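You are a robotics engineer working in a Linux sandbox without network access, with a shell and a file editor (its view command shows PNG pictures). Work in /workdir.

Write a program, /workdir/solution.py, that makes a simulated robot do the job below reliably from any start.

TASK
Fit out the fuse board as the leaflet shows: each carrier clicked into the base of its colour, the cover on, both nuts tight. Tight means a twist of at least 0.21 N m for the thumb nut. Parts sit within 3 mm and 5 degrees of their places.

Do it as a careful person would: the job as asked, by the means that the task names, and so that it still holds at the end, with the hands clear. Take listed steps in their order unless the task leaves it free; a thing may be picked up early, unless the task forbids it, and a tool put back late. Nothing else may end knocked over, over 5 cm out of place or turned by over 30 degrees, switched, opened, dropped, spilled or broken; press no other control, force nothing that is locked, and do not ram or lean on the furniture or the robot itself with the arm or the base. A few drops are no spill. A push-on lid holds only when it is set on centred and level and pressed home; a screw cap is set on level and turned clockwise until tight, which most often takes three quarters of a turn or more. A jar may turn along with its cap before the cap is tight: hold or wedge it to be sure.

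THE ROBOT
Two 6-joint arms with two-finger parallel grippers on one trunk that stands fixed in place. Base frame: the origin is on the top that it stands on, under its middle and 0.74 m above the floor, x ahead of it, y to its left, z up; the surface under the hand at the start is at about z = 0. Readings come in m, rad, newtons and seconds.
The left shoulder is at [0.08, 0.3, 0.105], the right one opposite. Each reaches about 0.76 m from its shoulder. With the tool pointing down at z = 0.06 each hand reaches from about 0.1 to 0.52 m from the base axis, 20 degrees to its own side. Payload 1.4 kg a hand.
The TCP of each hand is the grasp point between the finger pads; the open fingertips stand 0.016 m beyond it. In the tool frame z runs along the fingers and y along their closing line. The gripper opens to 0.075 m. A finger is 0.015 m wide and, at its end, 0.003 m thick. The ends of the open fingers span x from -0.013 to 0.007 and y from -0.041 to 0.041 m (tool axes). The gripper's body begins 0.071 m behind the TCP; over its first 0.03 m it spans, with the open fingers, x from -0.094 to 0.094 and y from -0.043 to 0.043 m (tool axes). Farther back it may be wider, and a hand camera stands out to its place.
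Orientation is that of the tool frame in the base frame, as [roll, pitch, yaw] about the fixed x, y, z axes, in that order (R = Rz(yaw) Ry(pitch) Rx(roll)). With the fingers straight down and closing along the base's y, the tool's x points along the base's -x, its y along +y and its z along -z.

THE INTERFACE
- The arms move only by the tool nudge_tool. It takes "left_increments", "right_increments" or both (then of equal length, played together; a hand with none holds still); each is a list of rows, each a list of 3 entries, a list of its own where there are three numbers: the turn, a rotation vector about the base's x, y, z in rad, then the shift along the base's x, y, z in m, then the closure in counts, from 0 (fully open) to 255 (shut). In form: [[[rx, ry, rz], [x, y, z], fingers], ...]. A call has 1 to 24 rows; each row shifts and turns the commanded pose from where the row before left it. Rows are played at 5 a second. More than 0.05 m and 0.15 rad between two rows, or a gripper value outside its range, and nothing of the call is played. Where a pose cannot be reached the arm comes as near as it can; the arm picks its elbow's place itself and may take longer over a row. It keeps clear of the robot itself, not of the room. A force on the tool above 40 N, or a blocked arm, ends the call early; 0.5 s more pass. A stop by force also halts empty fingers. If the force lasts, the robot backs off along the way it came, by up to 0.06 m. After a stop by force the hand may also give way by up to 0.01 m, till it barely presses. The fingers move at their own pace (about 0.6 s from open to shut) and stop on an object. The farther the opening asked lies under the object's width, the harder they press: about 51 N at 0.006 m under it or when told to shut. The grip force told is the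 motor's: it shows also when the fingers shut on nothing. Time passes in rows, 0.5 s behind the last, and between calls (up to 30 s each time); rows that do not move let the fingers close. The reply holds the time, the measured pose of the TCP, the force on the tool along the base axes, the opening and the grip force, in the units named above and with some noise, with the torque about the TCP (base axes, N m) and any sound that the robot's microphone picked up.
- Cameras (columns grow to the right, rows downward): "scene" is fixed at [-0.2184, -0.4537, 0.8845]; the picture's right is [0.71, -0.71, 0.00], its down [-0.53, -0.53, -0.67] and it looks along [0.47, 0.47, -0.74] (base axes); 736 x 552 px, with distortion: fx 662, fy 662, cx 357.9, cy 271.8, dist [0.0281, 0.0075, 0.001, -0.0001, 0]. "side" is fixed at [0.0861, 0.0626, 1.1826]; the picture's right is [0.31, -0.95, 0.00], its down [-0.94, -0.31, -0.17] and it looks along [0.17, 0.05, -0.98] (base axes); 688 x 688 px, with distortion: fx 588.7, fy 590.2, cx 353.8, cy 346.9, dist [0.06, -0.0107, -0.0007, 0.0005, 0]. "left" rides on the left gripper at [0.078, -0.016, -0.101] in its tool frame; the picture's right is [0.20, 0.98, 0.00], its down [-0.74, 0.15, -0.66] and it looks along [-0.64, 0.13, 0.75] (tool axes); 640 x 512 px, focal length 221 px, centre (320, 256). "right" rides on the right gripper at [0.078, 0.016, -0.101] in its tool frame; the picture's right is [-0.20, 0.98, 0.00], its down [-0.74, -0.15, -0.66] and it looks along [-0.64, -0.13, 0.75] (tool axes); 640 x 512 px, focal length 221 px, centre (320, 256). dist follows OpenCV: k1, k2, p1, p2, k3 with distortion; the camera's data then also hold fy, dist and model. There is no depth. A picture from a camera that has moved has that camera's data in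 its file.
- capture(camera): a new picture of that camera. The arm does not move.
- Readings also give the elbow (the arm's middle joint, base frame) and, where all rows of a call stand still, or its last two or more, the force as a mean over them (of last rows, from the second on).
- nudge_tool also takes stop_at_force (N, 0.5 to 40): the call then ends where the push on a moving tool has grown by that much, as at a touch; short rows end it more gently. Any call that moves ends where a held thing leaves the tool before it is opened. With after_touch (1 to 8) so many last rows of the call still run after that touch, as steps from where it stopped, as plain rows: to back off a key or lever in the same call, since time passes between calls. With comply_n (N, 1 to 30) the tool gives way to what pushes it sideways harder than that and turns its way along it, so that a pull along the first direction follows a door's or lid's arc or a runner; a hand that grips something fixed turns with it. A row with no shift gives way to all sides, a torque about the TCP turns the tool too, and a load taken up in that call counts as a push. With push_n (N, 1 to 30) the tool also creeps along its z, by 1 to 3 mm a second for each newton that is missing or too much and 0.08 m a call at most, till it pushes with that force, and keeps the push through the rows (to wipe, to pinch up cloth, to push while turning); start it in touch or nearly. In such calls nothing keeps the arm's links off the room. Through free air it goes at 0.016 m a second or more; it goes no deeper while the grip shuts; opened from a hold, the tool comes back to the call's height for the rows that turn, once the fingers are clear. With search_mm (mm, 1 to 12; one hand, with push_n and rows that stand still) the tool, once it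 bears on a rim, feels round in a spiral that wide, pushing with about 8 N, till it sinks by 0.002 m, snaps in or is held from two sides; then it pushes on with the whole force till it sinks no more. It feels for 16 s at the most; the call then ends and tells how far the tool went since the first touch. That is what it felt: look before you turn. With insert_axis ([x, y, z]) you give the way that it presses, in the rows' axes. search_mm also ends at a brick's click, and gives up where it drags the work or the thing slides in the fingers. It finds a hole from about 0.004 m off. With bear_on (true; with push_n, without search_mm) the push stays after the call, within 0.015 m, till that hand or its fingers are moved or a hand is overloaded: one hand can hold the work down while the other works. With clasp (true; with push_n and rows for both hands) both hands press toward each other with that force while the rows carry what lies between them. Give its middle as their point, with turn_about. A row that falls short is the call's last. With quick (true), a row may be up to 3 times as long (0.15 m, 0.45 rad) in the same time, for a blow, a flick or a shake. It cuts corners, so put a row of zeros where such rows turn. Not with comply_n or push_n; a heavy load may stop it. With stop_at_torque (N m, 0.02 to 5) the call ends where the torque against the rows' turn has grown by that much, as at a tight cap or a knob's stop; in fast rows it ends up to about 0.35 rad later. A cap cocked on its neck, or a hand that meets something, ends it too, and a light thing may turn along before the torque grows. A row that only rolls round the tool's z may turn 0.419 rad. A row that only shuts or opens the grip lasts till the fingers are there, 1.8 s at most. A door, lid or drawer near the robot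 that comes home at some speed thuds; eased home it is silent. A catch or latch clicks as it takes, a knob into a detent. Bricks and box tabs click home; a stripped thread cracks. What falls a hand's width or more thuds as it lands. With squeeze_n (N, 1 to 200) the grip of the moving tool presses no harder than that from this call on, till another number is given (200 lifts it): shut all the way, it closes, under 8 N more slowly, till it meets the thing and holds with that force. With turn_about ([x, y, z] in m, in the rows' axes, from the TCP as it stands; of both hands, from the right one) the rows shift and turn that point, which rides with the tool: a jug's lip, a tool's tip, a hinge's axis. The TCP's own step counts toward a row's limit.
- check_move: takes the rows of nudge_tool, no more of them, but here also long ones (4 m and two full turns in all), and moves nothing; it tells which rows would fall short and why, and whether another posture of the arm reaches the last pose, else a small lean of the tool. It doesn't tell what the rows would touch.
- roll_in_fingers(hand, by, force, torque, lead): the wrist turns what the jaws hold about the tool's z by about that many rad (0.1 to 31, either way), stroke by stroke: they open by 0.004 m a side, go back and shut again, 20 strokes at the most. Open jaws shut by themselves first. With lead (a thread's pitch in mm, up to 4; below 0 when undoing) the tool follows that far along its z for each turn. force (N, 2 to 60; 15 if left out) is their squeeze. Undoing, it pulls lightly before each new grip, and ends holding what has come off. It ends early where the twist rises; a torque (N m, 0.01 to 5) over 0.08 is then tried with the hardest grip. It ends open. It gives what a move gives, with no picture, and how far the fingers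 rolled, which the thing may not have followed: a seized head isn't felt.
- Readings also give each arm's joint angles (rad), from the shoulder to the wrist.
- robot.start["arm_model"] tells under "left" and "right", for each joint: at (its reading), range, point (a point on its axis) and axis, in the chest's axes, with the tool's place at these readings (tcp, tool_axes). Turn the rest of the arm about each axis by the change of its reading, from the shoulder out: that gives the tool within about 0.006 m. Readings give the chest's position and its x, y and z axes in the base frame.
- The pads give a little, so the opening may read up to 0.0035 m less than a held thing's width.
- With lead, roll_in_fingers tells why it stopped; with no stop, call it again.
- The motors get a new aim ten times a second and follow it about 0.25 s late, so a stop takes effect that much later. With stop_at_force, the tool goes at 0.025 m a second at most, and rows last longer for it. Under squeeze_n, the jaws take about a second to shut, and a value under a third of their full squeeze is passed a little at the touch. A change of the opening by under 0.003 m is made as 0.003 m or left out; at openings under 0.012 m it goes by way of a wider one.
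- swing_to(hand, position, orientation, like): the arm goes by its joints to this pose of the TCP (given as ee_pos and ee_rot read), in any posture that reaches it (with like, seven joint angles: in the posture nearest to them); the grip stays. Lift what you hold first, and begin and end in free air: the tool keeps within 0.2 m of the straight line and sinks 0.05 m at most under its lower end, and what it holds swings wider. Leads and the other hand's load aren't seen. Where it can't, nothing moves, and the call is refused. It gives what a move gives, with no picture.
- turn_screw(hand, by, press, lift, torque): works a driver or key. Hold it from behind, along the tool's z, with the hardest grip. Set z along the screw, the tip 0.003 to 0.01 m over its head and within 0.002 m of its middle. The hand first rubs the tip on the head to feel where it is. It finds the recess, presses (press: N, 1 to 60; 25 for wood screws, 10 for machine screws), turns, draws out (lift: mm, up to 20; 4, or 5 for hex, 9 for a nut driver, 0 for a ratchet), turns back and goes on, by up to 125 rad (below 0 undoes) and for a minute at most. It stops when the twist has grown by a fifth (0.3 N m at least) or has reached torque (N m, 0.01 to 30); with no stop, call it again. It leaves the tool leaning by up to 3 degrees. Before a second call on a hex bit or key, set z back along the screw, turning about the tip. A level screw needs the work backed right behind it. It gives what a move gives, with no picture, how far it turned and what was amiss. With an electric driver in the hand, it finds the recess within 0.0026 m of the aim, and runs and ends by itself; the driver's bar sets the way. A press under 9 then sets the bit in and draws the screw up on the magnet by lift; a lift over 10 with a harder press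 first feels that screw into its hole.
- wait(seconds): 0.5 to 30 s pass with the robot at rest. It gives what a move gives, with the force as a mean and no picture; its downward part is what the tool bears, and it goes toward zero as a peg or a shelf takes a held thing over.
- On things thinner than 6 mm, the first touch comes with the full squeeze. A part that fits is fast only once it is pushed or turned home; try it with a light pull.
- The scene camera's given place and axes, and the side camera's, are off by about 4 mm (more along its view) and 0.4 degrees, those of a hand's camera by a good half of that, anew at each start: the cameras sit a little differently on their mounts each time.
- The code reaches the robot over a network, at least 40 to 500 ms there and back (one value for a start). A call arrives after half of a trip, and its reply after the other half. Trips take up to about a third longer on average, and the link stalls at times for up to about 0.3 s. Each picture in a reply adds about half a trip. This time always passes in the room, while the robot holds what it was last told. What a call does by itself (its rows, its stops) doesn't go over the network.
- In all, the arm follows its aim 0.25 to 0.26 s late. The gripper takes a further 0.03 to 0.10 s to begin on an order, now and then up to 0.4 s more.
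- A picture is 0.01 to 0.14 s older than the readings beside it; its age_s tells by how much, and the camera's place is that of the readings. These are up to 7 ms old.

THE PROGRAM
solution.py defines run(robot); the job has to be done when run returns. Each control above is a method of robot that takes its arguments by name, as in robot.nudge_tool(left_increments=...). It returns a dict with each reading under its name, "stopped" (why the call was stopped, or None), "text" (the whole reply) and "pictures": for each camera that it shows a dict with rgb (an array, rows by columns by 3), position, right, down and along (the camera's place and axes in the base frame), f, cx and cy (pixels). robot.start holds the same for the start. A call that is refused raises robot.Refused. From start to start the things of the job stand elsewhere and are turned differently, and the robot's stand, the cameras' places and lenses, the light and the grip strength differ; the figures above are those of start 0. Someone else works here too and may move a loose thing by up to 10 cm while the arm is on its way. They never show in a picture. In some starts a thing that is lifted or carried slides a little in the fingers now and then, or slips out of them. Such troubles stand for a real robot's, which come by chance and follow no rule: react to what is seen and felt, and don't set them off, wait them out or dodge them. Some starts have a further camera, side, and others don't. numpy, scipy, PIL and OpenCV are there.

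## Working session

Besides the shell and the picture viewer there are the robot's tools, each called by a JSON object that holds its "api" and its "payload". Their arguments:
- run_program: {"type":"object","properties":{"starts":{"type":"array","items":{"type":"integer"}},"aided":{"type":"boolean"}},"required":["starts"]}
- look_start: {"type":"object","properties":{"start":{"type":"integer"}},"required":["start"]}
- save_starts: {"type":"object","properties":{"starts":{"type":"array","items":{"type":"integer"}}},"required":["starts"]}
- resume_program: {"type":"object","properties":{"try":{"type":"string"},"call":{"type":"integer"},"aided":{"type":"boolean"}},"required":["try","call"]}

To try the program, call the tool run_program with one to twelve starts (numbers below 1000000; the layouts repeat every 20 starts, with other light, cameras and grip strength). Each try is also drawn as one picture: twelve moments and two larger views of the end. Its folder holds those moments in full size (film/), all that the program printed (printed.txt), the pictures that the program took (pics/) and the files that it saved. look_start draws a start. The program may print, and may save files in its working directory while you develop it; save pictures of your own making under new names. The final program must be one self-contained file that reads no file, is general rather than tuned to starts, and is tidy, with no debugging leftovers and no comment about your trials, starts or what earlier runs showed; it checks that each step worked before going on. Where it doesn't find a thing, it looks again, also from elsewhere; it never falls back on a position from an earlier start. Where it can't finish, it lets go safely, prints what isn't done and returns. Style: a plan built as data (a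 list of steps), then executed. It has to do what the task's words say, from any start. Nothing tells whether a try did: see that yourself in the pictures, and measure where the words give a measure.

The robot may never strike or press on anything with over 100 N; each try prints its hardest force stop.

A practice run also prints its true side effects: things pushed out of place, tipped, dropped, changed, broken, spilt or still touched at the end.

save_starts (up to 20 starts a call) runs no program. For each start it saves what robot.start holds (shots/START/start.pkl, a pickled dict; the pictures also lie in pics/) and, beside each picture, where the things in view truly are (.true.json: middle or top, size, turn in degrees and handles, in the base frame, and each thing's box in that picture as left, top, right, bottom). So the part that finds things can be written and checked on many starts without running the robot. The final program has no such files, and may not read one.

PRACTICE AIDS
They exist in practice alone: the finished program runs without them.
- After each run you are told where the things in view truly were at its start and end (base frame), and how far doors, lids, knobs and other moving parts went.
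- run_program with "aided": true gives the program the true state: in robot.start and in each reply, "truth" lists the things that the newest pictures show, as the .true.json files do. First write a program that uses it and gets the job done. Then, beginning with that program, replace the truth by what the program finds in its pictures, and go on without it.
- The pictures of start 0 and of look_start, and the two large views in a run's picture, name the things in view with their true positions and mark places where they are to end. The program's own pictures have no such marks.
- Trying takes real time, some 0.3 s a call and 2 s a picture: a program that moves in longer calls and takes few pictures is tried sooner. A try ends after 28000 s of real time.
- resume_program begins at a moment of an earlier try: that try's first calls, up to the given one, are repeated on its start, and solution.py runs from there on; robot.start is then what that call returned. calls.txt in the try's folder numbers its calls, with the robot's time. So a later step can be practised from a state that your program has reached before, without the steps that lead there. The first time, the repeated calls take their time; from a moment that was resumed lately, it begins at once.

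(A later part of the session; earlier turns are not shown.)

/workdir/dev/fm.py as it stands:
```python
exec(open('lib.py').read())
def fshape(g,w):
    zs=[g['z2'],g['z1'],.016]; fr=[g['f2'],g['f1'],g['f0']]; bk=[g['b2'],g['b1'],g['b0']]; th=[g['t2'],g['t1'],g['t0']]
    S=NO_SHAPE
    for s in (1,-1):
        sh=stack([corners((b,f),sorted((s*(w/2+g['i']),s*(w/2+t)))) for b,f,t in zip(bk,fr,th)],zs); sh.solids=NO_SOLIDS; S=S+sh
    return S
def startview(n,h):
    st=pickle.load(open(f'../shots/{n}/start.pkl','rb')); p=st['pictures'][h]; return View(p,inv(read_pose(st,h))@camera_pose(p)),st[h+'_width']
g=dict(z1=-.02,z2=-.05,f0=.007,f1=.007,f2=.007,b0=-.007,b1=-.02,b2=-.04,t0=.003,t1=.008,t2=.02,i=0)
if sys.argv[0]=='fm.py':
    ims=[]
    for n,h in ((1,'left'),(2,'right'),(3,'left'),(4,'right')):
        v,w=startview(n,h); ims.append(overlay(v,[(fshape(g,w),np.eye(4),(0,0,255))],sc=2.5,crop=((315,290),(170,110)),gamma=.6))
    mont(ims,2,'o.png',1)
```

```bash
cd /workdir/dev; cat src/j_* src/k_*
```

```text
# ---------------------------------------------------------------------------- choosing grips

@dataclass(eq=False)
class Grip:
    """A way to hold a thing, in the thing's frame: the tool's pose over one of its faces.

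    In a final grip the thing can be fitted; one that passes on leaves room for the other hand's final grip.
    """
    face: np.ndarray
    pitch: float
    tool: np.ndarray
    depth: float
    width: float
    final: bool
    passes_on: bool

    @property
    def up(self):
        return self.face[:3, 2]


def grips_over(face, top, depth, width, final=True, passes_on=False):
    """Grips at all pitches. A face has z outward and y along the closing line; the fingertips reach so deep under its top."""
    for pitch in np.arange(-36, 61, 6) * DEG:
        tool = tool_down(0, pitch)
        pad, *tips = put(tool, [(0, 0, 0.012), (-FINGER_FRONT, 0, 0.016), (FINGER_FRONT, 0, 0.016)])
        tool = face @ shift(-pad[0], 0, top - depth - min(tip[2] for tip in tips)) @ tool
        yield Grip(face, pitch, tool, depth, width, final, passes_on)


def block_grips(size, depth_from_top):
    """By the sides, by the ends or, with a finger between a carrier's blades, by the top and the bottom."""
    for face in twist(np.c_[np.zeros((24, 3)), Rotation.create_group('O').as_rotvec()]).round():
        _, width, height = abs(size @ face[:3, :3])
        from_top, (by_ends, by_sides, _) = face[2, 2] == 1, face[:3, 1] != 0
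        if by_ends or by_sides:
            yield from grips_over(face, height / 2, depth_from_top if from_top else 0.0175, width,
                                  from_top and by_sides, by_ends and not from_top)
        elif face[1, 2]:
            for depth in (0.014, 0.009):
                yield from (grip for grip in grips_over(face, height / 2, depth, width, False) if grip.pitch >= 0)


HALF_TURNS = turn('z', np.array([0, np.pi]))
ALL_ROUND = turn('z', np.arange(0, 360, 15) * DEG)
GRIPS = {
    BASE: list(block_grips(BASE_SIZE, 0.012)),
    CARRIER: list(block_grips(CARRIER_SIZE, 0.0175)),
    NUT: [grip for face in ALL_ROUND for grip in grips_over(face, NUT_HEIGHT / 2, 0.0125, 2 * NUT_RADIUS)],
    COVER: [grip for face in HALF_TURNS @ turn('z', np.pi / 2) for grip in grips_over(face, HANDLE[2][1], 0.014, 2 * HANDLE[0][1])],
}


@dataclass
class Pick:
    """How to take a thing, and how easy that is: 1 with room and reach to spare, 0 with none."""
    ease: float
    arm: Arm = None
    grip: Grip = None
    opening: float = None


@dataclass
class HandOver:
    """Where and how the other hand takes the thing over."""
    pose: np.ndarray
    taker: Arm
    grip: Grip
    opening: float


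def way_in(tool, up, rises=(0.005, 0.017, 0.03, 0.03, 0.025), backs=(0, 0, 0, 0.02, 0.05)):
    """The tool's poses on its way to a grip, from just short of it out to where the hand first looks."""
    lifts = along(np.array(rises)[:, None] * np.array(up)[..., None, :])
    return lifts @ tool[..., None, :, :] @ shift(z=-np.array(backs))


def way_down(tool, height):
    """The tool's poses on the way down to where it sets a thing, from just short of that up to this height."""
    return way_in(tool, (0, 0, 1), np.linspace(0.005, height, 3), (0, 0, 0))


class Planner:
    """Finds how a thing can get to its place: in one grip, by way of the other hand, or laid down on the way."""
    SPARE_ROOM = 0.008
    SPARE_SLACK = 0.2
    GOOD = 0.5
    LEAST = 0.1

    def __init__(self, world, thing, step=None, mishaps=()):
        self.world, self.thing, self.step, self.mishaps = world, thing, step, mishaps
        self.grips = GRIPS[thing.kind]
        self.solids = {arm: world.obstacles(arm, [thing], world.other(arm).parked) for arm in world.arms}
        for name in ('final_ease', 'onward', 'ease_from_spot'):
            setattr(self, name, functools.cache(getattr(self, name)))

    def reach(self, arm, paths):
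        """The readings along paths of tool poses, and how easily the arm reaches them."""
        q = self.world.calibration.readings_for(arm.side, paths)
        return q, np.minimum(slack(q).min(-1) / self.SPARE_SLACK, 1)

    def space(self, arm, q, opening, spare=SPARE_ROOM):
        return ramp(self.world.room(arm, q, self.solids[arm], opening).min(), -0.003, spare)

    def opening_for(self, arm, q, grip):
        """The ease of taking a thing along these readings, and the opening that is best for it."""
        best = -np.inf, None
        for opening in np.minimum(grip.width + np.array([0.022, 0.016, 0.011]), FULL_OPENING):
            ease = min((opening - grip.width) / 0.018, 1)
            if ease > best[0]:
                best = max(best, (min(ease, self.space(arm, q, opening)), opening), key=first)
        return best

    def fitting_eases(self, arm, tool, width):
        """For each of the ways round that the thing may sit, how easily an arm fits it with its tool so on it."""
        q, reach = self.reach(arm, way_down(self.step.places(self.world) @ tool, self.step.hover))
        return np.array([min(ease, self.space(arm, path, width + 0.004, spare=0.004)) if ease > 0 else 0
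                         for path, ease in zip(q, reach)])

    def final_ease(self, arm, pitch):
        """How easily an arm fits the thing, held at this pitch; it sees best at a moderate one."""
        grip = next(grip for grip in self.grips if grip.final and grip.pitch == pitch)
        return self.fitting_eases(arm, grip.tool, grip.width).max() * (1 - 0.5 * abs(pitch - 20 * DEG))

    def onward(self, arm, grip):
        """How easily the thing gets to its place from this grip, and the hand-over that it takes for that."""
        best = self.final_ease(arm, grip.pitch) if grip.final else 0, None
        if grip.passes_on:
            taker = self.world.other(arm)
            finals = [(self.final_ease(taker, final.pitch), final) for final in self.grips if final.final]
            for ease, final in sorted(finals, key=first, reverse=True)[:8]:
                if ease > best[0] + 0.1:
                    meeting_ease, hand_over = self.meeting(arm, grip, taker, final)
                    best = max(best, (0.95 * min(ease, meeting_ease), hand_over), key=first)
        return best

    def meeting(self, giver, given, taker, taken):
        """The best place in the air for one hand to take the thing from the other."""
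        opening, coming = taken.width + 0.022, way_in(taken.tool, taken.up)
        leaving = given.tool @ shift(z=-np.array([0, 0.015, 0.03, 0.05]))
        apart = min(clearance(put_balls(poses, hand_balls(arm.side, round(width / MM))),
                              moved(tool, join(hand_solids(other_width), wrist_solids(-arm.side)))).min()
                    for arm, poses, width, tool, other_width in ((taker, coming, opening, given.tool, given.width),
                                                                 (giver, leaving, given.width, taken.tool, taken.width)))
        best, random, count = (0, None), np.random.default_rng(0), 3000
        if apart < 0.003:
            return best
        spots = along(random.uniform((0.2, -0.15, 0.07), (0.42, 0.15, 0.25), (count, 3)))
        yaw, pitch, roll = random.uniform((-40, -30, -60), (130, 80, 60), (count, 3)).T * DEG
        poses = spots @ tool_down(-taker.side * yaw, pitch) @ turn('x', roll) @ inv(taken.tool)
        slacks = np.minimum(slack(joints_for(giver.side, poses @ given.tool)), slack(joints_for(taker.side, poses @ taken.tool)))
        for pose in poses[np.argsort(poses[:, 2, 3] - np.minimum(slacks, 0.3) - poses[:, 0, 3] / 2)[:24]]:
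            (giving, reach), (taking, reach_too) = self.reach(giver, pose @ leaving), self.reach(taker, pose @ coming)
            ease = min(reach, reach_too, apart / self.SPARE_ROOM)
            for arm, q, other, other_q in ((giver, giving, taker, taking[0]), (taker, taking, giver, giving[0])):
                if ease > best[0] + 0.05:
                    solids = join(self.world.scenery(arm, [self.thing]), other.solids(other_q)[:3])
                    ease = min(ease, ramp(self.world.room(arm, q, solids, opening).min(), 0.015, 0.035))
            if ease > best[0] + 0.05:
                best = ease, HandOver(pose, taker, taken, opening)
        return best

    def best_pick(self, pose, onward):
        """The easiest way to take the thing from this pose and to go on with it."""
        grips, offers = [grip for grip in self.grips if pose[2, :3] @ grip.up > 0.6], []
        paths = pose @ way_in(np.array([grip.tool for grip in grips]), [grip.up for grip in grips])
        for arm in self.world.arms:
            for grip, path, q, reach in zip(grips, paths, *self.reach(arm, paths)):
                tried = sum(who is arm and np.less(gap(tool, path[0]), (0.04, 0.25)).all() for who, tool in self.mishaps)
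                liking = 0.5 ** tried * (1 - 0.2 * abs(grip.pitch - 15 * DEG)) * ramp(grip.depth, 0.005, 0.012)
                offers.append((reach, liking, arm, grip, q))
        best = Pick(0)
        for reach, liking, arm, grip, q in sorted(offers, key=lambda offer: -offer[0] * offer[1]):
            needed = (best.ease + 0.04) / liking
            if reach > needed and (onward != self.onward or grip.final or grip.passes_on):
                space, opening = self.opening_for(arm, q, grip)
                if space > needed:
                    rest, _ = onward(arm, grip)
                    if rest > needed:
                        best = Pick(liking * min(reach, space, rest), arm, grip, opening)
        return best

    def spots(self):
        """Free places on the bench where the thing could lie, and a bound on how easy it is to go on from each."""
        thing, world, count = self.thing, self.world, 1200
        rests = QUARTER_TURNS[thing.kind is CARRIER:] if thing.is_block else np.eye(4)[None]
        rests = shift(z=-put(rests, thing.kind.points)[..., 2].min(1)) @ rests
        x, y, yaw = world.random.uniform((0.12, -0.45, -np.pi), (0.42, 0.45, np.pi), (count, 3)).T
        poses = shift(x, y) @ turn('z', yaw) @ rests[np.arange(count) % len(rests)]
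        solids = join(world.scenery(world.arms[0], [thing]), foot_solids(1))
        free = distances(put(poses, thing.kind.points[::4]), solids).min(1)
        poses, bound = poses[free > 0.015], ramp(free, 0, 0.04)[free > 0.015]
        if self.step:
            reach = np.zeros(len(poses))
            for arm, grip in itertools.product(world.arms, self.grips[::2]):
                if grip.final and self.onward(arm, grip)[0] > self.LEAST or grip.passes_on and abs(grip.pitch) < 0.3 and any(
                        self.final_ease(world.other(arm), other.pitch) > self.LEAST for other in self.grips if other.final):
                    slacks = slack(joints_for(arm.side, poses @ along(0.03 * grip.up) @ grip.tool)) / 0.3
                    reach = np.maximum(reach, np.minimum(slacks, 1 if grip.final else 0.8) * (poses[:, 2, :3] @ grip.up > 0.6))
            bound = np.minimum(bound, reach)
        return poses, bound * (1 - 0.5 * norm(poses[:, :2, 3] - (0.28, world.board[1, 3] / 2), axis=1))

    def ease_from_spot(self, k):
        return self.best_pick(self.spots[0][k], self.onward).ease if self.step else 1

    def laying(self, arm, grip):
        """The best place for an arm to lay the thing down from this grip, and how easy that is."""
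        (poses, bound), best, tool = self.spots, (0, None), grip.tool
        q, reach = self.reach(arm, way_down(poses @ tool, 0.04))
        bound = np.minimum(bound, reach) * ((poses @ tool)[:, 2, 2] < -0.45)
        for k in np.argsort(-bound)[:12]:
            if bound[k] > best[0] + 0.15:
                ease = min(bound[k], self.space(arm, q[k], grip.width + 0.012))
                if ease > best[0] + 0.15:
                    best = max(best, (min(ease, self.ease_from_spot(k)), poses[k]), key=first)
        return best

    def rather(self, ease_by_laying, ease):
        """Whether the way by a place on the bench is worth its while."""
        return ease_by_laying > ease + 0.2 or ease < self.LEAST

    def pick(self):
        """The best way for the thing; with no step, the best way to lay it elsewhere."""
        best = self.best_pick(self.thing.pose, self.onward) if self.step else Pick(0)
        if best.ease < self.GOOD:
            other = self.best_pick(self.thing.pose, self.laying)
            if self.rather(other.ease, best.ease):
                return other
        return best


# ---------------------------------------------------------------------------- taking things and laying them down

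class Hands:
    """Takes things, passes them from hand to hand and lays them down."""
    TOUCH = 15

    def __init__(self, world, scout):
        self.world, self.scout = world, scout
        self.mishaps = []

    def readings(self, arm, tool):
        return self.world.calibration.readings_for(arm.side, tool)

    def fetch(self, step):
        """Get the step's thing into a hand that can fit it, and tell which."""
        for _ in range(10):
            arm = next((arm for arm in self.world.arms if arm.load), None)
            if arm is None:
                self.take(step)
            elif self.go_on(arm, step):
                return arm
        raise Trouble('it could not be taken')

    def take(self, step):
        thing = self.scout.find(step.kind, step.colour)
        pick = Planner(self.world, thing, step, self.mishaps).pick()
        if pick.ease < Planner.LEAST:
            self.make_room(thing)
        else:
            self.pick_up(thing, pick, lambda: self.scout.find(step.kind, step.colour) is thing)

    def go_on(self, arm, step):
        """Tell whether a hand can fit what it holds; if not, pass that on or lay it down."""
        thing, grip = arm.load, replace(arm.held_by, tool=inv(arm.hold))
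        planner = Planner(self.world, thing, step if (thing.kind, thing.colour) == (step.kind, step.colour) else None)
        ease, hand_over = planner.onward(arm, grip) if planner.step and arm.tries < 3 else (0, None)
        arm.tries += 1
        if ease < Planner.GOOD:
            other_ease, spot = planner.laying(arm, grip)
            if planner.rather(other_ease, ease):
                self.put_down(arm, spot)
                return False
        if hand_over:
            self.hand_over(arm, hand_over)
        return not hand_over

    def recover(self):
        """After a trouble: note what has left the fingers, and get the hands clear."""
        for arm in self.world.arms:
            arm.call('wait', seconds=0.5)
            if arm.load and arm.opening < arm.held_by.width - 0.006:
                self.world.lose(arm.load)
                arm.load = None
            with contextlib.suppress(Trouble):
                arm.find_aim()
                if self.world.room(arm, arm.q, self.world.scenery(arm), arm.opening, arm.load_balls()) < 0.012:
                    arm.lift(0.025)

    def make_room(self, thing):
        """There is no way to take a thing: move its nearest neighbour that can be moved, or else look again."""
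        near = [(distances(thing.middle, other.solids), other) for other in self.world.things
                if other.loose and other.kind in GRIPS and other is not thing]
        for distance, other in sorted(near, key=first):
            pick = Planner(self.world, other, mishaps=self.mishaps).pick() if distance < 0.07 else Pick(0)
            if pick.ease >= Planner.LEAST:
                return self.pick_up(other, pick)
        self.mishaps.clear()
        self.scout.look_at(thing.middle[None], 0.22, subject=thing)

    def pick_up(self, thing, pick, still_wanted=lambda: True):
        """Take a thing off the bench, unless a close look shows that the plan was wrong."""
        arm, grip, planned = pick.arm, pick.grip, (thing.kind, thing.pose)
        way = way_in(grip.tool, grip.up)
        self.mishaps.append((arm, thing.pose @ way[0]))
        self.scout.bring(arm, self.readings(arm, thing.pose @ way[-1]))
        arm.grip(pick.opening)
        self.scout.inspect(arm, thing)
        planner = Planner(self.world, thing)
        q, reach = planner.reach(arm, thing.pose @ way)
        space, opening = planner.opening_for(arm, q, grip) if reach > 0 else (0, None)
        if still_wanted() and thing.kind is planned[0] and gap(planned[1], thing.pose)[1] < 0.4 and space > pick.ease / 3:
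            arm.grip(opening)
            self.close_in(arm, thing, grip)
            arm.lift(0.03)
            self.scout.measure_hold(arm, self.scout.glance(arm))
        self.mishaps.pop()

    def close_in(self, arm, thing, grip):
        """From where the hand first looks, bring the fingers round a thing and shut them."""
        arm.move(thing.pose @ along(0.028 * grip.up) @ grip.tool, pace=0.012)
        hand = arm.pose
        view = self.scout.glance(arm)
        thing.pose = arm.pose @ inv(hand) @ thing.pose
        if not self.scout.locate(view, thing, self.scout.hiding(arm, thing)):
            if thing.loose:
                self.world.lose(thing)
            raise Trouble(f'the {thing} is not where it was')
        start, goal = thing.pose @ along(0.024 * grip.up) @ grip.tool, thing.pose @ grip.tool
        arm.settle(start, 1.5 * MM, 2)
        try:
            arm.move(goal, pace=0.006, stop_at_force=self.TOUCH)
            arm.settle(goal, 1.5 * MM, 2)
            if gap(arm.pose, goal)[0] > 0.006:
                raise Trouble(f'the fingers do not get round the {thing}')
            arm.grip(0)
            if abs(arm.opening + 0.001 - grip.width) > 0.004:
                arm.grip(min(grip.width + 0.012, FULL_OPENING))
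                raise Trouble(f'the fingers did not shut on the {thing}')
        except Trouble:
            arm.find_aim()
            arm.move(start, pace=0.008)
            raise
        arm.load, arm.hold, arm.held_by, thing.loose = thing, inv(arm.pose) @ thing.pose, grip, False
        arm.tries = 0

    def hand_over(self, giver, plan):
        world, thing, taker, grip = self.world, giver.load, plan.taker, plan.grip
        self.scout.bring(giver, self.readings(giver, plan.pose @ inv(giver.hold)))
        self.scout.measure_hold(giver, self.scout.glance(giver))
        giver.settle(plan.pose @ inv(giver.hold), 3 * MM, 1)
        taker.grip(plan.opening)
        world.travel(taker, self.readings(taker, thing.pose @ way_in(grip.tool, grip.up)[-1]))
        view = self.scout.glance(taker)
        if not self.scout.locate(view, thing, self.scout.hiding(taker, thing), 6, 2.5):
            raise Trouble(f'the {thing} is not seen in the other hand')
        self.close_in(taker, thing, grip)
        self.let_go(giver, 0.02)
        giver.move(giver.pose @ shift(z=-0.05), pace=0.012)
        self.scout.measure_hold(taker, self.scout.glance(taker))

    def let_go(self, arm, by):
        width, arm.load = arm.held_by.width, None
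        arm.grip(min(width + by, FULL_OPENING))

    def put_down(self, arm, pose=None):
        """Lay the load down on the bench, at this pose or else at any free one."""
        thing = arm.load
        if pose is None:
            _, pose = Planner(self.world, thing).laying(arm, replace(arm.held_by, tool=inv(arm.hold)))
        if pose is None:
            raise Trouble(f'there is no place for the {thing}')
        self.scout.bring(arm, self.readings(arm, shift(z=0.04) @ pose @ inv(arm.hold)))
        with contextlib.suppress(Trouble):
            self.scout.measure_hold(arm, self.scout.glance(arm))
        arm.follow(arm.straight_to(shift(z=-0.002) @ pose @ inv(arm.hold), 0.006), stop_at_force=self.TOUCH)
        arm.find_aim()
        self.let_go(arm, 0.012)
        thing.pose, thing.loose, thing.clarity = pose, True, 1.0
        arm.lift(0.04)
```

```bash
cd /workdir/dev; cat src/l_* src/m_* src/n_*; cat devhead.py spy.py s2.py; cat off.py tr.py; cat build.sh
```

```text
# ---------------------------------------------------------------------------- fitting things to the board

@dataclass
class Entry:
    """How a thing is worked into its place, one corner first; the corner's y is toward the middle of the board.

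    A move gives that corner's offset from its own place (mm), the thing's tilt toward the corner, along x and
    along y (degrees), the push toward the corner (N) and a number of rows. The first move is in free air; if it is
    the only one, the robot feels for the way in by itself. The thing is in once it is less than `sunk` over its
    place; else it is tried again, at the next of the shifts (mm).
    """
    corner: tuple
    moves: list
    sunk: float
    shifts: list


class Fitter:
    """Sets held things into their places on the board."""

    def __init__(self, world, scout, hands):
        self.world, self.scout, self.hands = world, scout, hands

    def tool_for(self, arm, place, height=0.0):
        """The tool's pose with its load this high over a place on the board."""
        return self.world.board @ shift(z=height) @ place @ inv(arm.hold)

    def sight(self, arm):
        """One picture gives both the board and the load."""
        self.scout.measure_hold(arm, self.scout.glance(arm))

    def offset(self, thing, place):
        """How far a thing is from a place on the board: across, above, and by which angle."""
        off = inv(self.world.board @ place) @ thing.pose
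        return norm(off[:2, 3]), off[2, 3], gap(np.eye(4), off)[1]

    def hover(self, arm, step):
        """Bring the load over its place, the way round that suits the arm, and tell that place."""
        eases = Planner(self.world, arm.load, step).fitting_eases(arm, inv(arm.hold), arm.held_by.width)
        if eases.max() < Planner.LEAST:
            raise Trouble('it cannot be fitted as it is held')
        place = step.place @ step.turns[eases.argmax()]
        self.scout.bring(arm, self.hands.readings(arm, self.tool_for(arm, place, step.hover)))
        self.sight(arm)
        return place

    def line_up(self, arm, place):
        """Hold the load at this place, in free air."""
        arm.settle(self.tool_for(arm, place, 0.003), 2 * MM, 2)
        self.sight(arm)
        arm.settle(self.tool_for(arm, place))

    def work_in(self, arm, place, entry):
        corner = np.multiply(entry.corner, (1, -np.sign(place[1, 3]) or 1, 1))
        toward, stages, board = np.copysign(1, corner), [], self.world.board
        for offset, tilts, push, rows in entry.moves:
            point = place[:3, 3] + corner + toward * offset * MM
            tilt = turn('y', toward[0] * tilts[0] * DEG) @ turn('x', -toward[1] * tilts[1] * DEG)
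            pose = along(point) @ tilt @ along(-corner - place[:3, 3]) @ place
            if rows:
                at = point if any(tilts) else put(pose, corner * (0, 0, 1))
                stages.append((self.tool_for(arm, pose), board[:3, :3] @ (toward * push), put(board, at), rows))
            else:
                self.line_up(arm, pose)
        if not stages:
            arm.send([arm.aim] * 2, push_n=5, search_mm=4, insert_axis=[0, 0, -1])
        elif not arm.press(stages):
            raise Trouble('the hand was stopped')

    def enter(self, step):
        """Get the step's thing well into its place; tell the hand that holds it, and the place."""
        arm = self.hands.fetch(step)
        place = self.hover(arm, step)
        for x, y in step.entry.shifts:
            self.work_in(arm, shift(x * MM, y * MM) @ place, step.entry)
            if self.offset(arm.load, place)[1] < step.entry.sunk:
                return arm, place
            arm.relax()
            arm.lift(0.008)
        raise Trouble('it does not go in')

    def push_down(self, arm, place, force):
        """Push the load home where it is, and ease off again."""
        tool = shift(z=-self.offset(arm.load, place)[1]) @ arm.pose
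        point = arm.load.pose[:3, 3]
        arm.press([(tool, (0, 0, -push), point, rows) for push, rows in ((force, 5), (force, 2), (2, 4))])

    def leave(self, arm, step, place):
        """Let go of the load and rise."""
        thing = arm.load
        arm.relax()
        self.hands.let_go(arm, 0.005)
        thing.pose, self.world.fitted[step] = self.world.board @ place, (arm, thing, place)
        arm.lift(0.03)

    def confirm(self, step):
        """See that a thing sits where it was left; if no look bears that out, the step is to be done again."""
        arm, thing, place = self.world.fitted[step]
        for again in range(4):
            view = self.scout.look_at(thing.middle[None], 0.17, [arm], thing) if again else self.scout.glance(arm)
            thing.pose = self.world.board @ place
            seen = self.scout.locate(view, thing, self.scout.hiding(arm, thing), 2, 2)
            across, above, angle = self.offset(thing, place)
            if seen and across < 0.004 and above < 0.003 and angle < 5 * DEG:
                thing.pose = self.world.board @ place
                return
        del self.world.fitted[step]
        thing.loose = step.entry is not None
        raise Trouble('it does not sit right')

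    def seat(self, step):
        arm, place = self.enter(step)
        self.leave(arm, step, place)

    def click(self, step):
        arm, place = self.enter(step)
        arm.heard = ''
        for force in (22, 26, 30):
            if 'snap' not in arm.heard:
                self.push_down(arm, place, force)
        if 'snap' not in arm.heard:
            raise Trouble('it does not click')
        self.leave(arm, step, place)

    def widest_stroke(self, nut, step):
        """The arm that turns a nut farthest in one stroke, its tool's pose on the nut, and the angle to either side."""
        planner, offers = Planner(self.world, nut, step), []
        for arm, grip in itertools.product(self.world.arms, planner.grips):
            if grip.face[0, 0] == 1 and grip.pitch > 0:
                eases = planner.fitting_eases(arm, grip.tool, grip.width + 0.01)
                for count in range(1, 5):
                    least = np.min([np.roll(eases, k) for k in range(-count, count + 1)], 0)
                    merit = min(least.max(), 0.5) * count + 0.1 * least.max() - abs(grip.pitch - 24 * DEG)
                    offers.append((merit, arm, step.turns[least.argmax()] @ grip.tool, count * 2 * np.pi / len(eases)))
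        return max(offers, key=first)[1:]

    def tighten(self, step):
        """Turn a nut down stroke by stroke: briskly till it resists, then slowly till it has twice stood the full twist."""
        world, width = self.world, 2 * NUT_RADIUS
        nut = min(world.things, key=lambda thing: gap(thing.pose, world.board @ step.place)[0])
        arm, tool, sweep = self.widest_stroke(nut, step)

        def pose_at(angle):
            return world.board @ step.place @ shift(z=0.0015) @ turn('z', angle) @ tool

        def arc(start, end, pace):
            return self.hands.readings(arm, pose_at(np.linspace(start, end, int(abs(end - start) / pace) + 2)[1:]))

        self.scout.bring(arm, self.hands.readings(arm, shift(z=0.03) @ pose_at(0)))
        arm.grip(width + 0.014)
        self.scout.glance(arm)
        arm.move(pose_at(0), pace=0.006, stop_at_force=self.hands.TOUCH)
        angle, stops, strokes = 0, 0, [(8 * DEG, 0.15), (2.5 * DEG, 0.26), (2.5 * DEG, 0.26)]
        for _ in range(70):
            pace, torque = strokes[stops]
            arm.run_free(arc(angle, sweep, 8 * DEG))
            arm.grip(0)
            gripped = abs(arm.opening + 0.001 - width) < 0.004
            stopped = gripped and not arm.follow(arc(sweep, max(-sweep, sweep - 22 * pace), pace), stop_at_torque=torque)
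            angle, stops = heading(arm.pose @ inv(pose_at(0))), stops + 1 if stopped else 0
            arm.grip(width + 0.014)
            arm.find_aim()
            if not gripped or stops == len(strokes):
                break
        if stops == len(strokes):
            world.fitted[step] = arm, nut, step.place
        arm.lift(0.03)
        if step not in world.fitted:
            raise Trouble('it does not get tight')


# ---------------------------------------------------------------------------- the plan

@dataclass(eq=False)
class Step:
    """A thing, its place on the board and how it is fitted; how high it hovers first, and the ways round it may sit."""
    name: str
    kind: Kind
    colour: str
    place: np.ndarray
    entry: Entry
    action: callable
    hover: float
    turns: np.ndarray = field(default_factory=lambda: HALF_TURNS)

    def places(self, world):
        return world.board @ self.place @ self.turns


BASE_Z = 0.044
CARRIER_Z = BASE_Z + (BASE_SIZE[2] + CARRIER_SIZE[2]) / 2
COVER_Z = 0.0425
NUT_Z = COVER_Z + HOOD[2][1] + NUT_HEIGHT / 2
THREAD = 0.0055

INTO_POCKET = Entry(BASE_SIZE / 2 * (-1, 1, -1), [
    ((-3.5, -3.5, -13), (8, 8), (0, 0, 0), 0),
    ((-3.5, -3.5, -6), (8, 8), (0, 0, 1.5), 3),
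    ((0, 0, -7), (8, 8), (4, 4, 2), 4),
    ((0, 0, -4), (8, 0), (3, 3, 4), 4),
    ((0, 0, -1), (0, 0), (3, 1, 5), 4),
    ((0, 0, 0), (0, 0), (0, 0, 10), 3),
    ((0, 0, 0), (0, 0), (0, 0, 3), 2),
], 0.003, [(0, 0), (2, 0), (-2, 0), (0, 0)])

INTO_SLOTS = Entry((0, BLADE_SIZE[1] / 2, -CARRIER_SIZE[2] / 2 - BLADE_SIZE[2]), [
    ((0, -2.5, -17), (0, 8), (0, 0, 0), 0),
    ((0, -2.5, -10), (0, 8), (0, 0, 2), 3),
    ((0, 0, -9), (0, 8), (0, 2.5, 3), 3),
    ((0, 0, -7), (0, 0), (0, 1.5, 5), 3),
    ((0, 0, -6), (0, 0), (0, 0, 6), 1),
], 0.0105, [(0, 0), (-1.5, 0), (1.5, 0), (0, 0), (-3, 0), (3, 0)])

OVER_STUDS = Entry((0, HOLE_X, -1e-6), [
    ((0, 0, -25), (0, 0), (0, 0, 0), 0),
    ((0, 0, -17), (0, 0), (0, 0, 2), 3),
    ((0, 0, 0), (0, 0), (0, 0, 3), 6),
], 0.004, [(0, 0), (0, 0), (1.5, 0), (-1.5, 0), (0, 1.5), (0, -1.5)])

ONTO_STUD = Entry((0, 0, -NUT_HEIGHT / 2), [
    ((0, 0, -16), (0, 0), (0, 0, 0), 0),
], 0.008, [(0, 0), (0, 0), (-2, 0), (2, 0), (0, 2), (0, -2)])

PLAN = [
    *[Step(f'the {colour} base', BASE, colour, shift(0, pocket_y(colour), BASE_Z), INTO_POCKET, Fitter.seat, 0.035)
      for colour in COLOURS],
    *[Step(f'the {colour} carrier', CARRIER, colour, shift(0, pocket_y(colour), CARRIER_Z), INTO_SLOTS, Fitter.click, 0.04)
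      for colour in COLOURS],
    Step('the cover', COVER, 'cream', shift(STUDS[0][0, 3], 0, COVER_Z) @ turn('z', np.pi / 2), OVER_STUDS, Fitter.seat, 0.078),
    *[Step(f'the {side} nut', NUT, 'brass', stud @ shift(z=NUT_Z + THREAD), ONTO_STUD, Fitter.seat, 0.03, ALL_ROUND)
      for side, stud in zip(SIDES, STUDS)],
    *[Step(f'tightening the {side} nut', NUT, 'brass', stud @ shift(z=NUT_Z), None, Fitter.tighten, 0.03, ALL_ROUND)
      for side, stud in zip(SIDES, STUDS)],
]


# ---------------------------------------------------------------------------- doing the job

class Job:
    ATTEMPTS = 10

    def __init__(self, world):
        self.world, self.scout = world, Scout(world)
        self.hands = Hands(world, self.scout)
        self.fitter = Fitter(world, self.scout, self.hands)

    def attempt(self, name, action, *arguments):
        """Do something, again and again if it goes wrong; tells whether it was done."""
        for _ in range(self.ATTEMPTS):
            try:
                action(*arguments)
                return True
            except (Trouble, self.world.robot.Refused) as trouble:
                print(f'{name}: {trouble}')
                self.hands.recover()
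        return False

    def look_over(self):
        self.scout.lock_on()
        self.scout.survey()
        if not self.world.is_complete():
            self.scout.survey(self.world.is_complete)

    def fit(self, step):
        if step not in self.world.fitted:
            step.action(self.fitter, step)
        self.fitter.confirm(step)

    def stand_back(self):
        for arm in self.world.arms:
            if arm.load:
                self.hands.put_down(arm)
            self.scout.park(arm)


def run(robot):
    job, left = Job(World(robot)), list(PLAN)
    if job.attempt('looking over the bench', job.look_over):
        while left and job.attempt(left[0].name, job.fit, left[0]):
            left.pop(0)
    job.attempt('standing back', job.stand_back)
    print('Not done: ' + ', '.join(step.name for step in left) if left else 'The fuse board is fitted out.')

import pickle, time, builtins
say=builtins.print; OUT=open('out.txt','w')
def print(*a,**k): say(*a,file=OUT,flush=True)
def tw(v): return np.r_[v[:3]*1e3,np.degrees(v[3:])].round(2)
np.set_printoptions(precision=4,suppress=True,linewidth=200)
class Logged:
    def __init__(s,robot):
        s.r=robot; s.start=robot.start; s.Refused=robot.Refused; s.log=[('start',{},s.slim(robot.start))]; s.last=robot.start; s.start0=s.log[0][2]; s.n=0; s.truth=robot.start.get('truth')
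    def slim(s,r): return {**r,'pictures':{c:{k:v for k,v in p.items() if k!='rgb'} for c,p in r.get('pictures',{}).items()}}
    def __getattr__(s,name):
        def call(**k):
            try: r=getattr(s.r,name)(**k)
            except s.Refused as e:
                s.log.append((name,k,{'refused':str(e)})); print('   REFUSED',name,str(e)[:200]); raise
            s.n+=1; s.log.append((name,k,s.slim(r)))
            if 'truth' in r: s.truth=r['truth']
            if 't' in r: s.last=r
            extra=[l for l in r['text'].split('\n') if l and not l.startswith(('stops so far','left_','right_','chest','t:','left joints','right joints'))] if name!='capture' else []
            if extra: print('   [%d %.0fs]'%(s.n,s.last['t']),' | '.join(extra)[:330])
            return r
        return call
    def save(s): pickle.dump(s.log,open('log.pkl','wb'))
def part_pose(t):
    c=np.array(t['centre']); T=shift(*c)@turn('z',t['yaw']*DEG)
    if t['name']=='fuse base': return T@turn('z',90*DEG)
    if t['name']=='fuse carrier':
        if t['tilt']<20: return T@shift(z=.007)@turn('z',90*DEG)
        return T@turn('y',t['tilt']*DEG)@shift(z=.0068)@turn('z',90*DEG)
    return T

import traceback, base64
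KINDS={k.name:k for k in (BASE,CARRIER,BODY,NUT,COVER,HOLDER)}
def checkpoint(W,rb,tag):
    C=W.calibration
    st=dict(tag=tag,start=rb.start0,n=rb.n,cal=(C.board_guess,C.state,C.covariance,C.posture),
      things=[{**vars(t),'kind':t.kind.name,'taken_for':t.taken_for and t.taken_for.name} for t in W.things],
      arms=[{**{k:v for k,v in vars(a).items() if k not in('robot','calibration','reply')},'load':a.load and W.things.index(a.load),'held_by':a.load and GRIPS[a.load.kind].index(a.held_by)} for a in W.arms])
    pickle.dump(st,open('ck_%d.pkl'%rb.n,'wb')); print('== %s t=%.0f call %d cpu %.0f'%(tag,rb.last['t'],rb.n,time.process_time()),flush=True)
def restore(rb):
    st=pickle.loads(base64.b64decode(CK)); now=rb.start; rb.start0=st['start']; rb.n=st['n']
    rb.start={**st['start'],'pictures':{c:{**p,'rgb':np.zeros((512,640,3),np.uint8)} for c,p in st['start']['pictures'].items()}}
    W=World(rb); C=W.calibration; C.board_guess,C.state,C.covariance,C.posture=st['cal']; W.unseen=NO_SOLIDS
    W.things=[Thing(**{**t,'kind':KINDS[t['kind']],'taken_for':KINDS.get(t['taken_for'])}) for t in st['things']]
    for a,d in zip(W.arms,st['arms']):
        vars(a).update(d); a.reply=now if 'left_width' in now else rb.wait(seconds=.5)
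        if d['load'] is not None: a.load=W.things[d['load']]; a.held_by=GRIPS[a.load.kind][d['held_by']]
    return W,st['tag']

import traceback
def spy(cls,name,fmt):
    f=getattr(cls,name)
    def g(s,*a,**k):
        r=f(s,*a,**k); print(' ',name[:4],fmt(s,r,*a),flush=True); return r
    setattr(cls,name,g)
def truth_near(W,thing):
    T=RB.truth['things'] if isinstance(RB.truth,dict) else RB.truth
    if not T: return ''
    t=min(T,key=lambda t:norm(np.array(t['centre'])-thing.pose[:3,3])); return '%s %s y%s t%s'%(t['name'][-5:],t['centre'],t['yaw'],t['tilt'])
def dsc(p): return '%s%s%d:%.2f'%(p.arm.name[0],'s' if p.grip.final else 'e' if p.grip.width>.04 else 'x',round(p.grip.pitch/DEG),p.ease) if p.arm else 'NONE'
_conv=convincing; LAST=[None]
def convincing(f,k,**o): LAST[0]=f; ALL.append(f); return _conv(f,k,**o)
ALL=[]
fq=lambda:'s%.2f c%.2f n%d'%(LAST[0].support,LAST[0].colour,LAST[0].count)
cap=lambda:'%d#%d'%(RB.n,sum(l[0]=='capture' for l in RB.log))
spy(Planner,'pick',lambda s,r:'%s %s %s'%(s.thing,s.thing.pose[:3,3].round(3),dsc(r)))
spy(Scout,'locate',lambda s,r,v,t,*a:'%s bf%d %s %s %s'%(cap(),v.board_found,fq(),t.pose[:3,3].round(4),truth_near(s.world,t)))
spy(Scout,'measure_hold',lambda s,r,a,v:'%s bf%d %s hold %s w%.1f rel %s %s'%(cap(),v.board_found,'/'.join('%.0f'%(100*f.support) for f in ALL[-3:]),tw(untwist(a.hold@a.held_by.tool)),a.opening*1e3,(put(inv(s.world.board),a.load.pose[:3,3])*1e3).round(1),truth_near(s.world,a.load)))
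spy(Fitter,'offset',lambda s,r,*a:'%.1f %.1f %.1f'%(r[0]*1e3,r[1]*1e3,r[2]/DEG))

_rec=Hands.recover
def rec(s): print(''.join(l for l in traceback.format_exc().splitlines(True) if 'File' in l).replace('  File "solution.py", ','').replace('\n',' <')); _rec(s)
Hands.recover=rec

STEPS=range(17); Job.ATTEMPTS=5
_fetch=Hands.fetch
def fetch(s,st):
    if not any(a.load for a in s.world.arms): checkpoint(s.world,RB,st.name)
    arm=_fetch(s,st); checkpoint(s.world,RB,st.name); return arm
Hands.fetch=fetch
_ws=Fitter.widest_stroke
def ws(s,n,st):
    checkpoint(s.world,RB,st.name); r=_ws(s,n,st); print('  stroke',r[0].name,'pitch %.0f sweep %.0f'%(np.arccos(-r[1][2,2])/DEG,r[2]/DEG)); return r
Fitter.widest_stroke=ws
_fo=Arm.follow
def fo(a,path,*b,**o):
    h0=heading(a.pose@DOWN); r=_fo(a,path,*b,**o)
    if 'stop_at_torque' in o and (not r or o['stop_at_torque']>.16): print('  twist',o['stop_at_torque'],r,'turned %.0f'%(((heading(a.pose@DOWN)-h0)/DEG+180)%360-180),'F',a.reply[a.name+'_contact_force'],'T',a.reply[a.name+'_ft_torque'],a.reply[a.name+'_gripper_force'])
    return r
Arm.follow=fo
def run(robot):
    global RB
    RB=rb=Logged(robot)
    try:
        W,tag=restore(rb) if CK else (World(rb),None)
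        J=Job(W); todo=[PLAN[i] for i in STEPS]
        if not CK: J.attempt('!!look',J.look_over); print('board',W.board[:2,3],heading(W.board)/DEG,rb.last['t'],[str(t) for t in W.things])
        else: todo=todo[[st.name for st in todo].index(tag):]
        failed=[]
        for st in todo:
            if any(f.colour==st.colour and (st.kind is not NUT or f.place[1,3]==st.place[1,3]) or f.kind is COVER for f in failed) or not J.attempt('!!'+st.name,J.fit,st): failed.append(st)
        todo=failed
        J.attempt('!!back',J.stand_back)
        say('left',[st.name for st in todo]); print('END',[st.name for st in todo],'cpu',time.process_time())
    except Exception as e: print(traceback.format_exc()); say(repr(e))
    finally: rb.save()
# offline world from a checkpoint
exec(open('t_p.py').read())
KINDS={k.name:k for k in (BASE,CARRIER,BODY,NUT,COVER,HOLDER)}
def ck_world(path,n=0):
    st=pickle.load(open('../runs/'+path,'rb')); F=Fake(n); W=World(F); C=W.calibration; C.board_guess,C.state,C.covariance,C.posture=st['cal']; W.unseen=NO_SOLIDS
    W.things=[Thing(**{**t,'kind':KINDS[t['kind']],'taken_for':KINDS.get(t['taken_for'])}) for t in st['things']]
    for a,d in zip(W.arms,st['arms']):
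        vars(a).update(d)
        if d['load'] is not None: a.load=W.things[d['load']]; a.held_by=GRIPS[a.load.kind][d['held_by']]
    return W
def setw(a,w): a.reply={**a.reply,a.name+'_width':w}
def pics(run): return sorted(glob.glob(f'../runs/{run}/pics/*.png'))[-sum(l[0]=='capture' for l in pickle.load(open(f'../runs/{run}/log.pkl','rb'))):]
def run_view(W,run,n):
    "view number n (1-based) of a run, posed by W's calibration"
    log=pickle.load(open(f'../runs/{run}/log.pkl','rb')); k=[i for i,l in enumerate(log) if l[0]=='capture'][n-1]; h=log[k][1]['camera']
    r=[l[2] for l in log[:k] if 'left_ee_pos' in l[2]][-1]; a=W.arms[h=='right']
    for b in W.arms: b.reply=r; b.q=joints_for(b.side,read_pose(r,b.name))
    p={**log[k][2]['pictures'][h],'rgb':cv2.imread(pics(run)[n-1])[...,::-1]}
    return a,a.view_from(a.pose,a.opening,p)
# tr.py run: troubles per start
import sys,glob,re,collections
for f in sorted(glob.glob(f'../runs/{sys.argv[1]}*/out.txt')):
    L=open(f).read().split('\n'); out=[]
    for i,l in enumerate(L):
        if l.startswith('!!'):
            w=re.findall(r'in (\w+)',L[i+1])[2:]; k=l[2:].replace('the ','')[:70]+' <'+'.'.join(x for x in w[-3:] if x not in('g','fo'))+'>'
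            if out and out[-1][1]==k: out[-1][2]+=1
            else: out.append([i+1,k,1])
    print('##',f.split('/')[2],[l for l in L if l.startswith('END')][0][-30:] if any(l.startswith('END') for l in L) else 'no end')
    for i,k,n in out[:int(sys.argv[2]) if len(sys.argv)>2 else 9]: print('  ',i,k,'x%d'%n if n>1 else '')
#!/bin/sh
# usage: [CK=run/ck_N.pkl] build.sh [extra dev files]
cd /workdir/dev; cat src/*.py "$@" > /workdir/solution.py
if [ $# -gt 0 ]; then if [ -n "$CK" ]; then echo "CK='$(base64 -w0 ../runs/$CK)'"; else echo "CK=None"; fi >> /workdir/solution.py; fi
python -m py_compile /workdir/solution.py && wc -l /workdir/solution.py
```

```bash
cd /workdir/dev; cat fm2.py; echo ------; cat t_p.py; echo -----; cat lib.py | head -60; cat pv.py; ls ../runs | tail -15; ls ../shots | head -60 | tr '\n' ' '
```

```text
exec(open('fm.py').read())
def pics(run): return sorted(glob.glob(f'../runs/{run}/pics/*.png'))[-sum(l[0]=='capture' for l in pickle.load(open(f'../runs/{run}/log.pkl','rb'))):]
def outline(g,w):
    P=np.array([(g['f3'],g['t3'],-.045),(g['f2'],g['t2'],-.025),(g['f1'],g['t1'],-.008),(g['f0'],g['t0'],g['z0']),(g['f0'],g['i'],g['z0']),(g['b0'],g['i'],g['z0']),(g['b1'],g['i'],-.008),(g['b2'],g['i'],-.04)])+(0,w/2,0)
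    if w<.035: P=P[:4]
    return Shape(np.array([(a*s,b*s,(1,0,0),(-1,0,0)) for s in np.array([(1,1,1),(1,-1,1)]) for a,b in zip(P,P[1:])]))
g=dict(t3=.0212,t2=.0125,t1=.0065,t0=.0032,f3=.007,f2=.007,f1=.007,f0=.0062,z0=.0165,i=0.0003,b0=-.0058,b1=-.0247,b2=-.0398)
groups=[]
for run in sorted(glob.glob('../runs/034*')):
    run=run.split('/')[-1]; log=pickle.load(open(f'../runs/{run}/log.pkl','rb')); fs=pics(run); st=log[0][2]
    for h in SIDES:
        M=inv(read_pose(st,h))@camera_pose(st['pictures'][h]); V=[(View({**st['pictures'][h],'rgb':cv2.imread(f'../runs/{run}/pics/000_{h}.png')[...,::-1]},M),st[h+'_width'])]; n=0; cnt={}
        for l in log:
            if h+'_width' in l[2]: r=l[2]
            if l[0]=='capture':
                n+=1
                if l[1]['camera']==h and r[h+'_gripper_force']<1:
                    k=int(r[h+'_width']/.02); cnt[k]=cnt.get(k,0)+1
                    if cnt[k]<3 and k!=1: V.append((View({**l[2]['pictures'][h],'rgb':cv2.imread(fs[n-1])[...,::-1]},M),r[h+'_width']))
        groups.append((run[-3:]+h[0],V))
for n in range(40):
    for h in SIDES: groups.append((str(n)+h[0],[startview(n,h)]))
D=spread(2.3,.25); keys=list(g)
X=[np.zeros(6) for _ in groups]
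for k,(nm,V) in enumerate(groups):
    fs=[fit(v,outline(g,w),np.eye(4),D) for v,w in V if w>.05][:1]; X[k]=untwist(max(fs,key=lambda f:f.support).pose)
for reach in (3,2,2,2,1.5,1.5,1.5,1.5,1.5,1.5,1.5,1.5):
    N=len(keys)+6*len(groups); H=np.zeros((N,N)); b=np.zeros(N); H[:len(keys),:len(keys)]=np.eye(len(keys))/.005**2; R=[]
    for k,(nm,V) in enumerate(groups):
        ix=np.r_[:len(keys),len(keys)+6*k+np.arange(6)]; Pi=inv(D@D.T); H[np.ix_(ix[-6:],ix[-6:])]+=Pi; b[ix[-6:]]-=Pi@X[k]
        for v,w in V:
            S=outline(g,w); t=trace(v,S,twist(X[k]),NO_SOLIDS); off,s=v.nearest_edges(t.pixels,t.normals,reach)
            a,e=S.edges[t.edge,0],S.edges[t.edge,1]; u=(norm(t.points-a,axis=1)/norm(e-a,axis=1))[:,None]; J=[]
            for key in keys:
                dS=(outline({**g,key:g[key]+1e-5},w).edges-S.edges)/1e-5; J.append(((dS[t.edge,0]*(1-u)+dS[t.edge,1]*u)*t.slopes[:,:3]).sum(1))
            J=np.c_[np.array(J).T,t.slopes]; wt=np.clip(s/.3,0,1)**2/.4**2/(1+(off/(.35*reach))**2)**1.5/np.maximum(1,np.bincount(t.edge)[t.edge]/5)
            H[np.ix_(ix,ix)]+=(J.T*wt)@J; b[ix]+=(J.T*wt)@off; R.append(off)
    d=np.linalg.solve(H,b)
    for i,key in enumerate(keys): g[key]+=d[i]
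    X=[x+d[len(keys)+6*k:][:6] for k,x in enumerate(X)]
    print(reach,np.median(abs(np.concatenate(R))).round(2)," ".join("%s %.1f"%(k,v*1e3) for k,v in g.items()))
X=np.array(X); print('mean',tw(X.mean(0)),'sd',tw(X.std(0)))
for k,(nm,V) in enumerate(groups[:8]):
    f=fit(V[0][0],outline(g,V[0][1]),np.eye(4),D); print(nm,tw(X[k])[:3],'start pic: %.2f'%f.support,(tw(untwist(f.pose)-X[k]))[:3].round(1))
print(np.sort([fit(V[0][0],outline(g,V[0][1]),np.eye(4),D).support for nm,V in groups[20:]]).round(2)[:12])

ims=[overlay(V[i][0],[(outline(g,V[i][1]),twist(X[k]),(0,0,255))],sc=2.5,crop=((315,290),(170,110)),gamma=.6) for k,i in ((0,0),(3,2)) for V in [groups[k][1]]]; mont(ims,2,'o.png',1)
------
exec(open('lib.py').read())
exec(open('data.py').read()); exec(open('fake.py').read())
def truth_world(n):
    W=World(Fake(n)); W.calibration.board_guess=board_of(n)
    for a in W.arms: a.q=a.parked
    T=TR.truth(n); cols=json.load(open('cols.json'))[str(n)]
    for t,c in zip(T,cols):
        k={'base':BASE,'carrier':CARRIER,'nut':NUT,'cover':COVER,'holder':HOLDER}[t['name'].split()[-1]]
        P=part_pose(t) if k in(BASE,CARRIER,NUT) else shift(*t['centre'][:2])@turn('z',t['yaw']*DEG)
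        W.things.append(Thing(k,{NUT:'brass',COVER:'cream',HOLDER:'dark'}.get(k,c),P,1.,np.ones(3)))
    W.unseen=NO_SOLIDS
    return W
import json
def dsc(p): return '%s%s%d:%.2f'%(p.arm.name[0],'s' if p.grip.final else 'e' if p.grip.width>.04 else 'x',round(p.grip.pitch/DEG),p.ease) if p.arm else 'NONE'
if sys.argv[0]=='t_p.py':
  for n in map(int,sys.argv[1:]):
    W=truth_world(n); out=[]; t0=time.time()
    for st in PLAN:
        c=[t for t in W.things if t.loose and t.kind is st.kind and t.colour==st.colour]
        if not c: out.append('??'); continue
        t=c[0]; s=''
        for k in range(3):
            P=Planner(W,t,st); p=P.pick(); s+=dsc(p)
            if not p.arm: break
            e,ho=P.onward(p.arm,p.grip)
            if e<P.GOOD:
                e2,spot=P.laying(p.arm,p.grip)
                if P.rather(e2,e): t.pose=spot; s+='_'; continue
            if ho:
                G,R=p.arm,ho.taker; G.q=W.calibration.readings_for(G.side,ho.pose@p.grip.tool); t.pose=ho.pose; w0=R.reply; R.reply={**w0,R.name+'_width':ho.opening}; G.reply={**w0,G.name+'_width':p.grip.width}
                q=W.calibration.readings_for(R.side,ho.pose@way_in(ho.grip.tool,ho.grip.up)[-1]); n_=next(('%d/%d'%(i,len(r)) for i,rm in enumerate(W.TRAVEL_ROOMS) for r in [W.route(R,q,W.obstacles(R),rm)] if r),'NOWAY')
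                G.q=G.parked; R.reply=G.reply=w0; s+='>%d@%d,%d,%d[%s]'%(round(ho.grip.pitch/DEG),*(ho.pose[:3,3]*100),n_)
            break
        if not p.arm: s+=str(t.pose[:2,3].round(2))
        out.append(s); t.pose=st.places(W)[0]; t.loose=False
    print(n,'%.0fs'%(time.time()-t0),' '.join(out[6:]),flush=True)
-----
import glob,pickle,time,sys,os
for _f in sorted(glob.glob('/workdir/dev/src/*.py')): exec(compile(open(_f).read(),_f,'exec'))
from mont import mont
import truth as TR
np.set_printoptions(precision=4,suppress=True,linewidth=170)
def read_pose(r,h):
    T=shift(*r[h+'_ee_pos']); T[:3,:3]=Rotation.from_euler('xyz',r[h+'_ee_rot']).as_matrix(); return T
def tw(v): return np.r_[v[:3]*1e3,np.degrees(v[3:])].round(2)
def overlay(view,items,sc=2,crop=None,gamma=1,solids=None):
    im=cv2.resize((255*(np.clip(view.rgb[...,::-1],0,255)/255)**gamma).astype(np.uint8),None,fx=sc,fy=sc,interpolation=cv2.INTER_CUBIC)
    for shape,pose,col in items:
        t=trace(view,shape,pose,NO_SOLIDS if solids is None else solids,step=3/sc*1.5)
        for p in t.pixels: cv2.circle(im,tuple(np.round(((p+.5)*sc-.5)*16).astype(int)),10,col,-1,cv2.LINE_AA,4)
    if crop is not None:
        c,r=crop; c=np.clip(np.round(np.array(c)*sc).astype(int),0,None); r=(np.broadcast_to(r,2)*sc).astype(int); im=np.pad(im,((r[1],r[1]),(r[0],r[0]),(0,0)))[c[1]:c[1]+2*r[1],c[0]:c[0]+2*r[0]]
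    return im
# pv.py run first last [cols] [crop]: montage of captured pictures by capture number
import sys,glob,cv2
from mont import mont
import pickle; run=glob.glob(f'../runs/{sys.argv[1]}*')[0]; fs=sorted(glob.glob(f'{run}/pics/*.png'))[-sum(l[0]=='capture' for l in pickle.load(open(f'{run}/log.pkl','rb'))):]
ns=[int(a) for a in sys.argv[2].split(',')]; x0,x1,y0,y1=[int(a) for a in sys.argv[5].split(',')] if len(sys.argv)>5 else (0,640,0,512)
mont([cv2.imread(fs[n-1])[y0:y1,x0:x1] for n in ns],int(sys.argv[3]),'o.png',float(sys.argv[4]))
031_start0
032_start0
033_start200
033_start201
033_start203
034_start201
034_start202
034_start203
034_start204
034_start205
034_start206
034_start207
034_start208
034_start210
034_start215
0 1 10 11 12 13 14 15 16 17 18 19 2 20 21 22 23 24 25 26 27 28 29 3 30 31 32 33 34 35 36 37 38 39 4 5 6 7 8 9 
```

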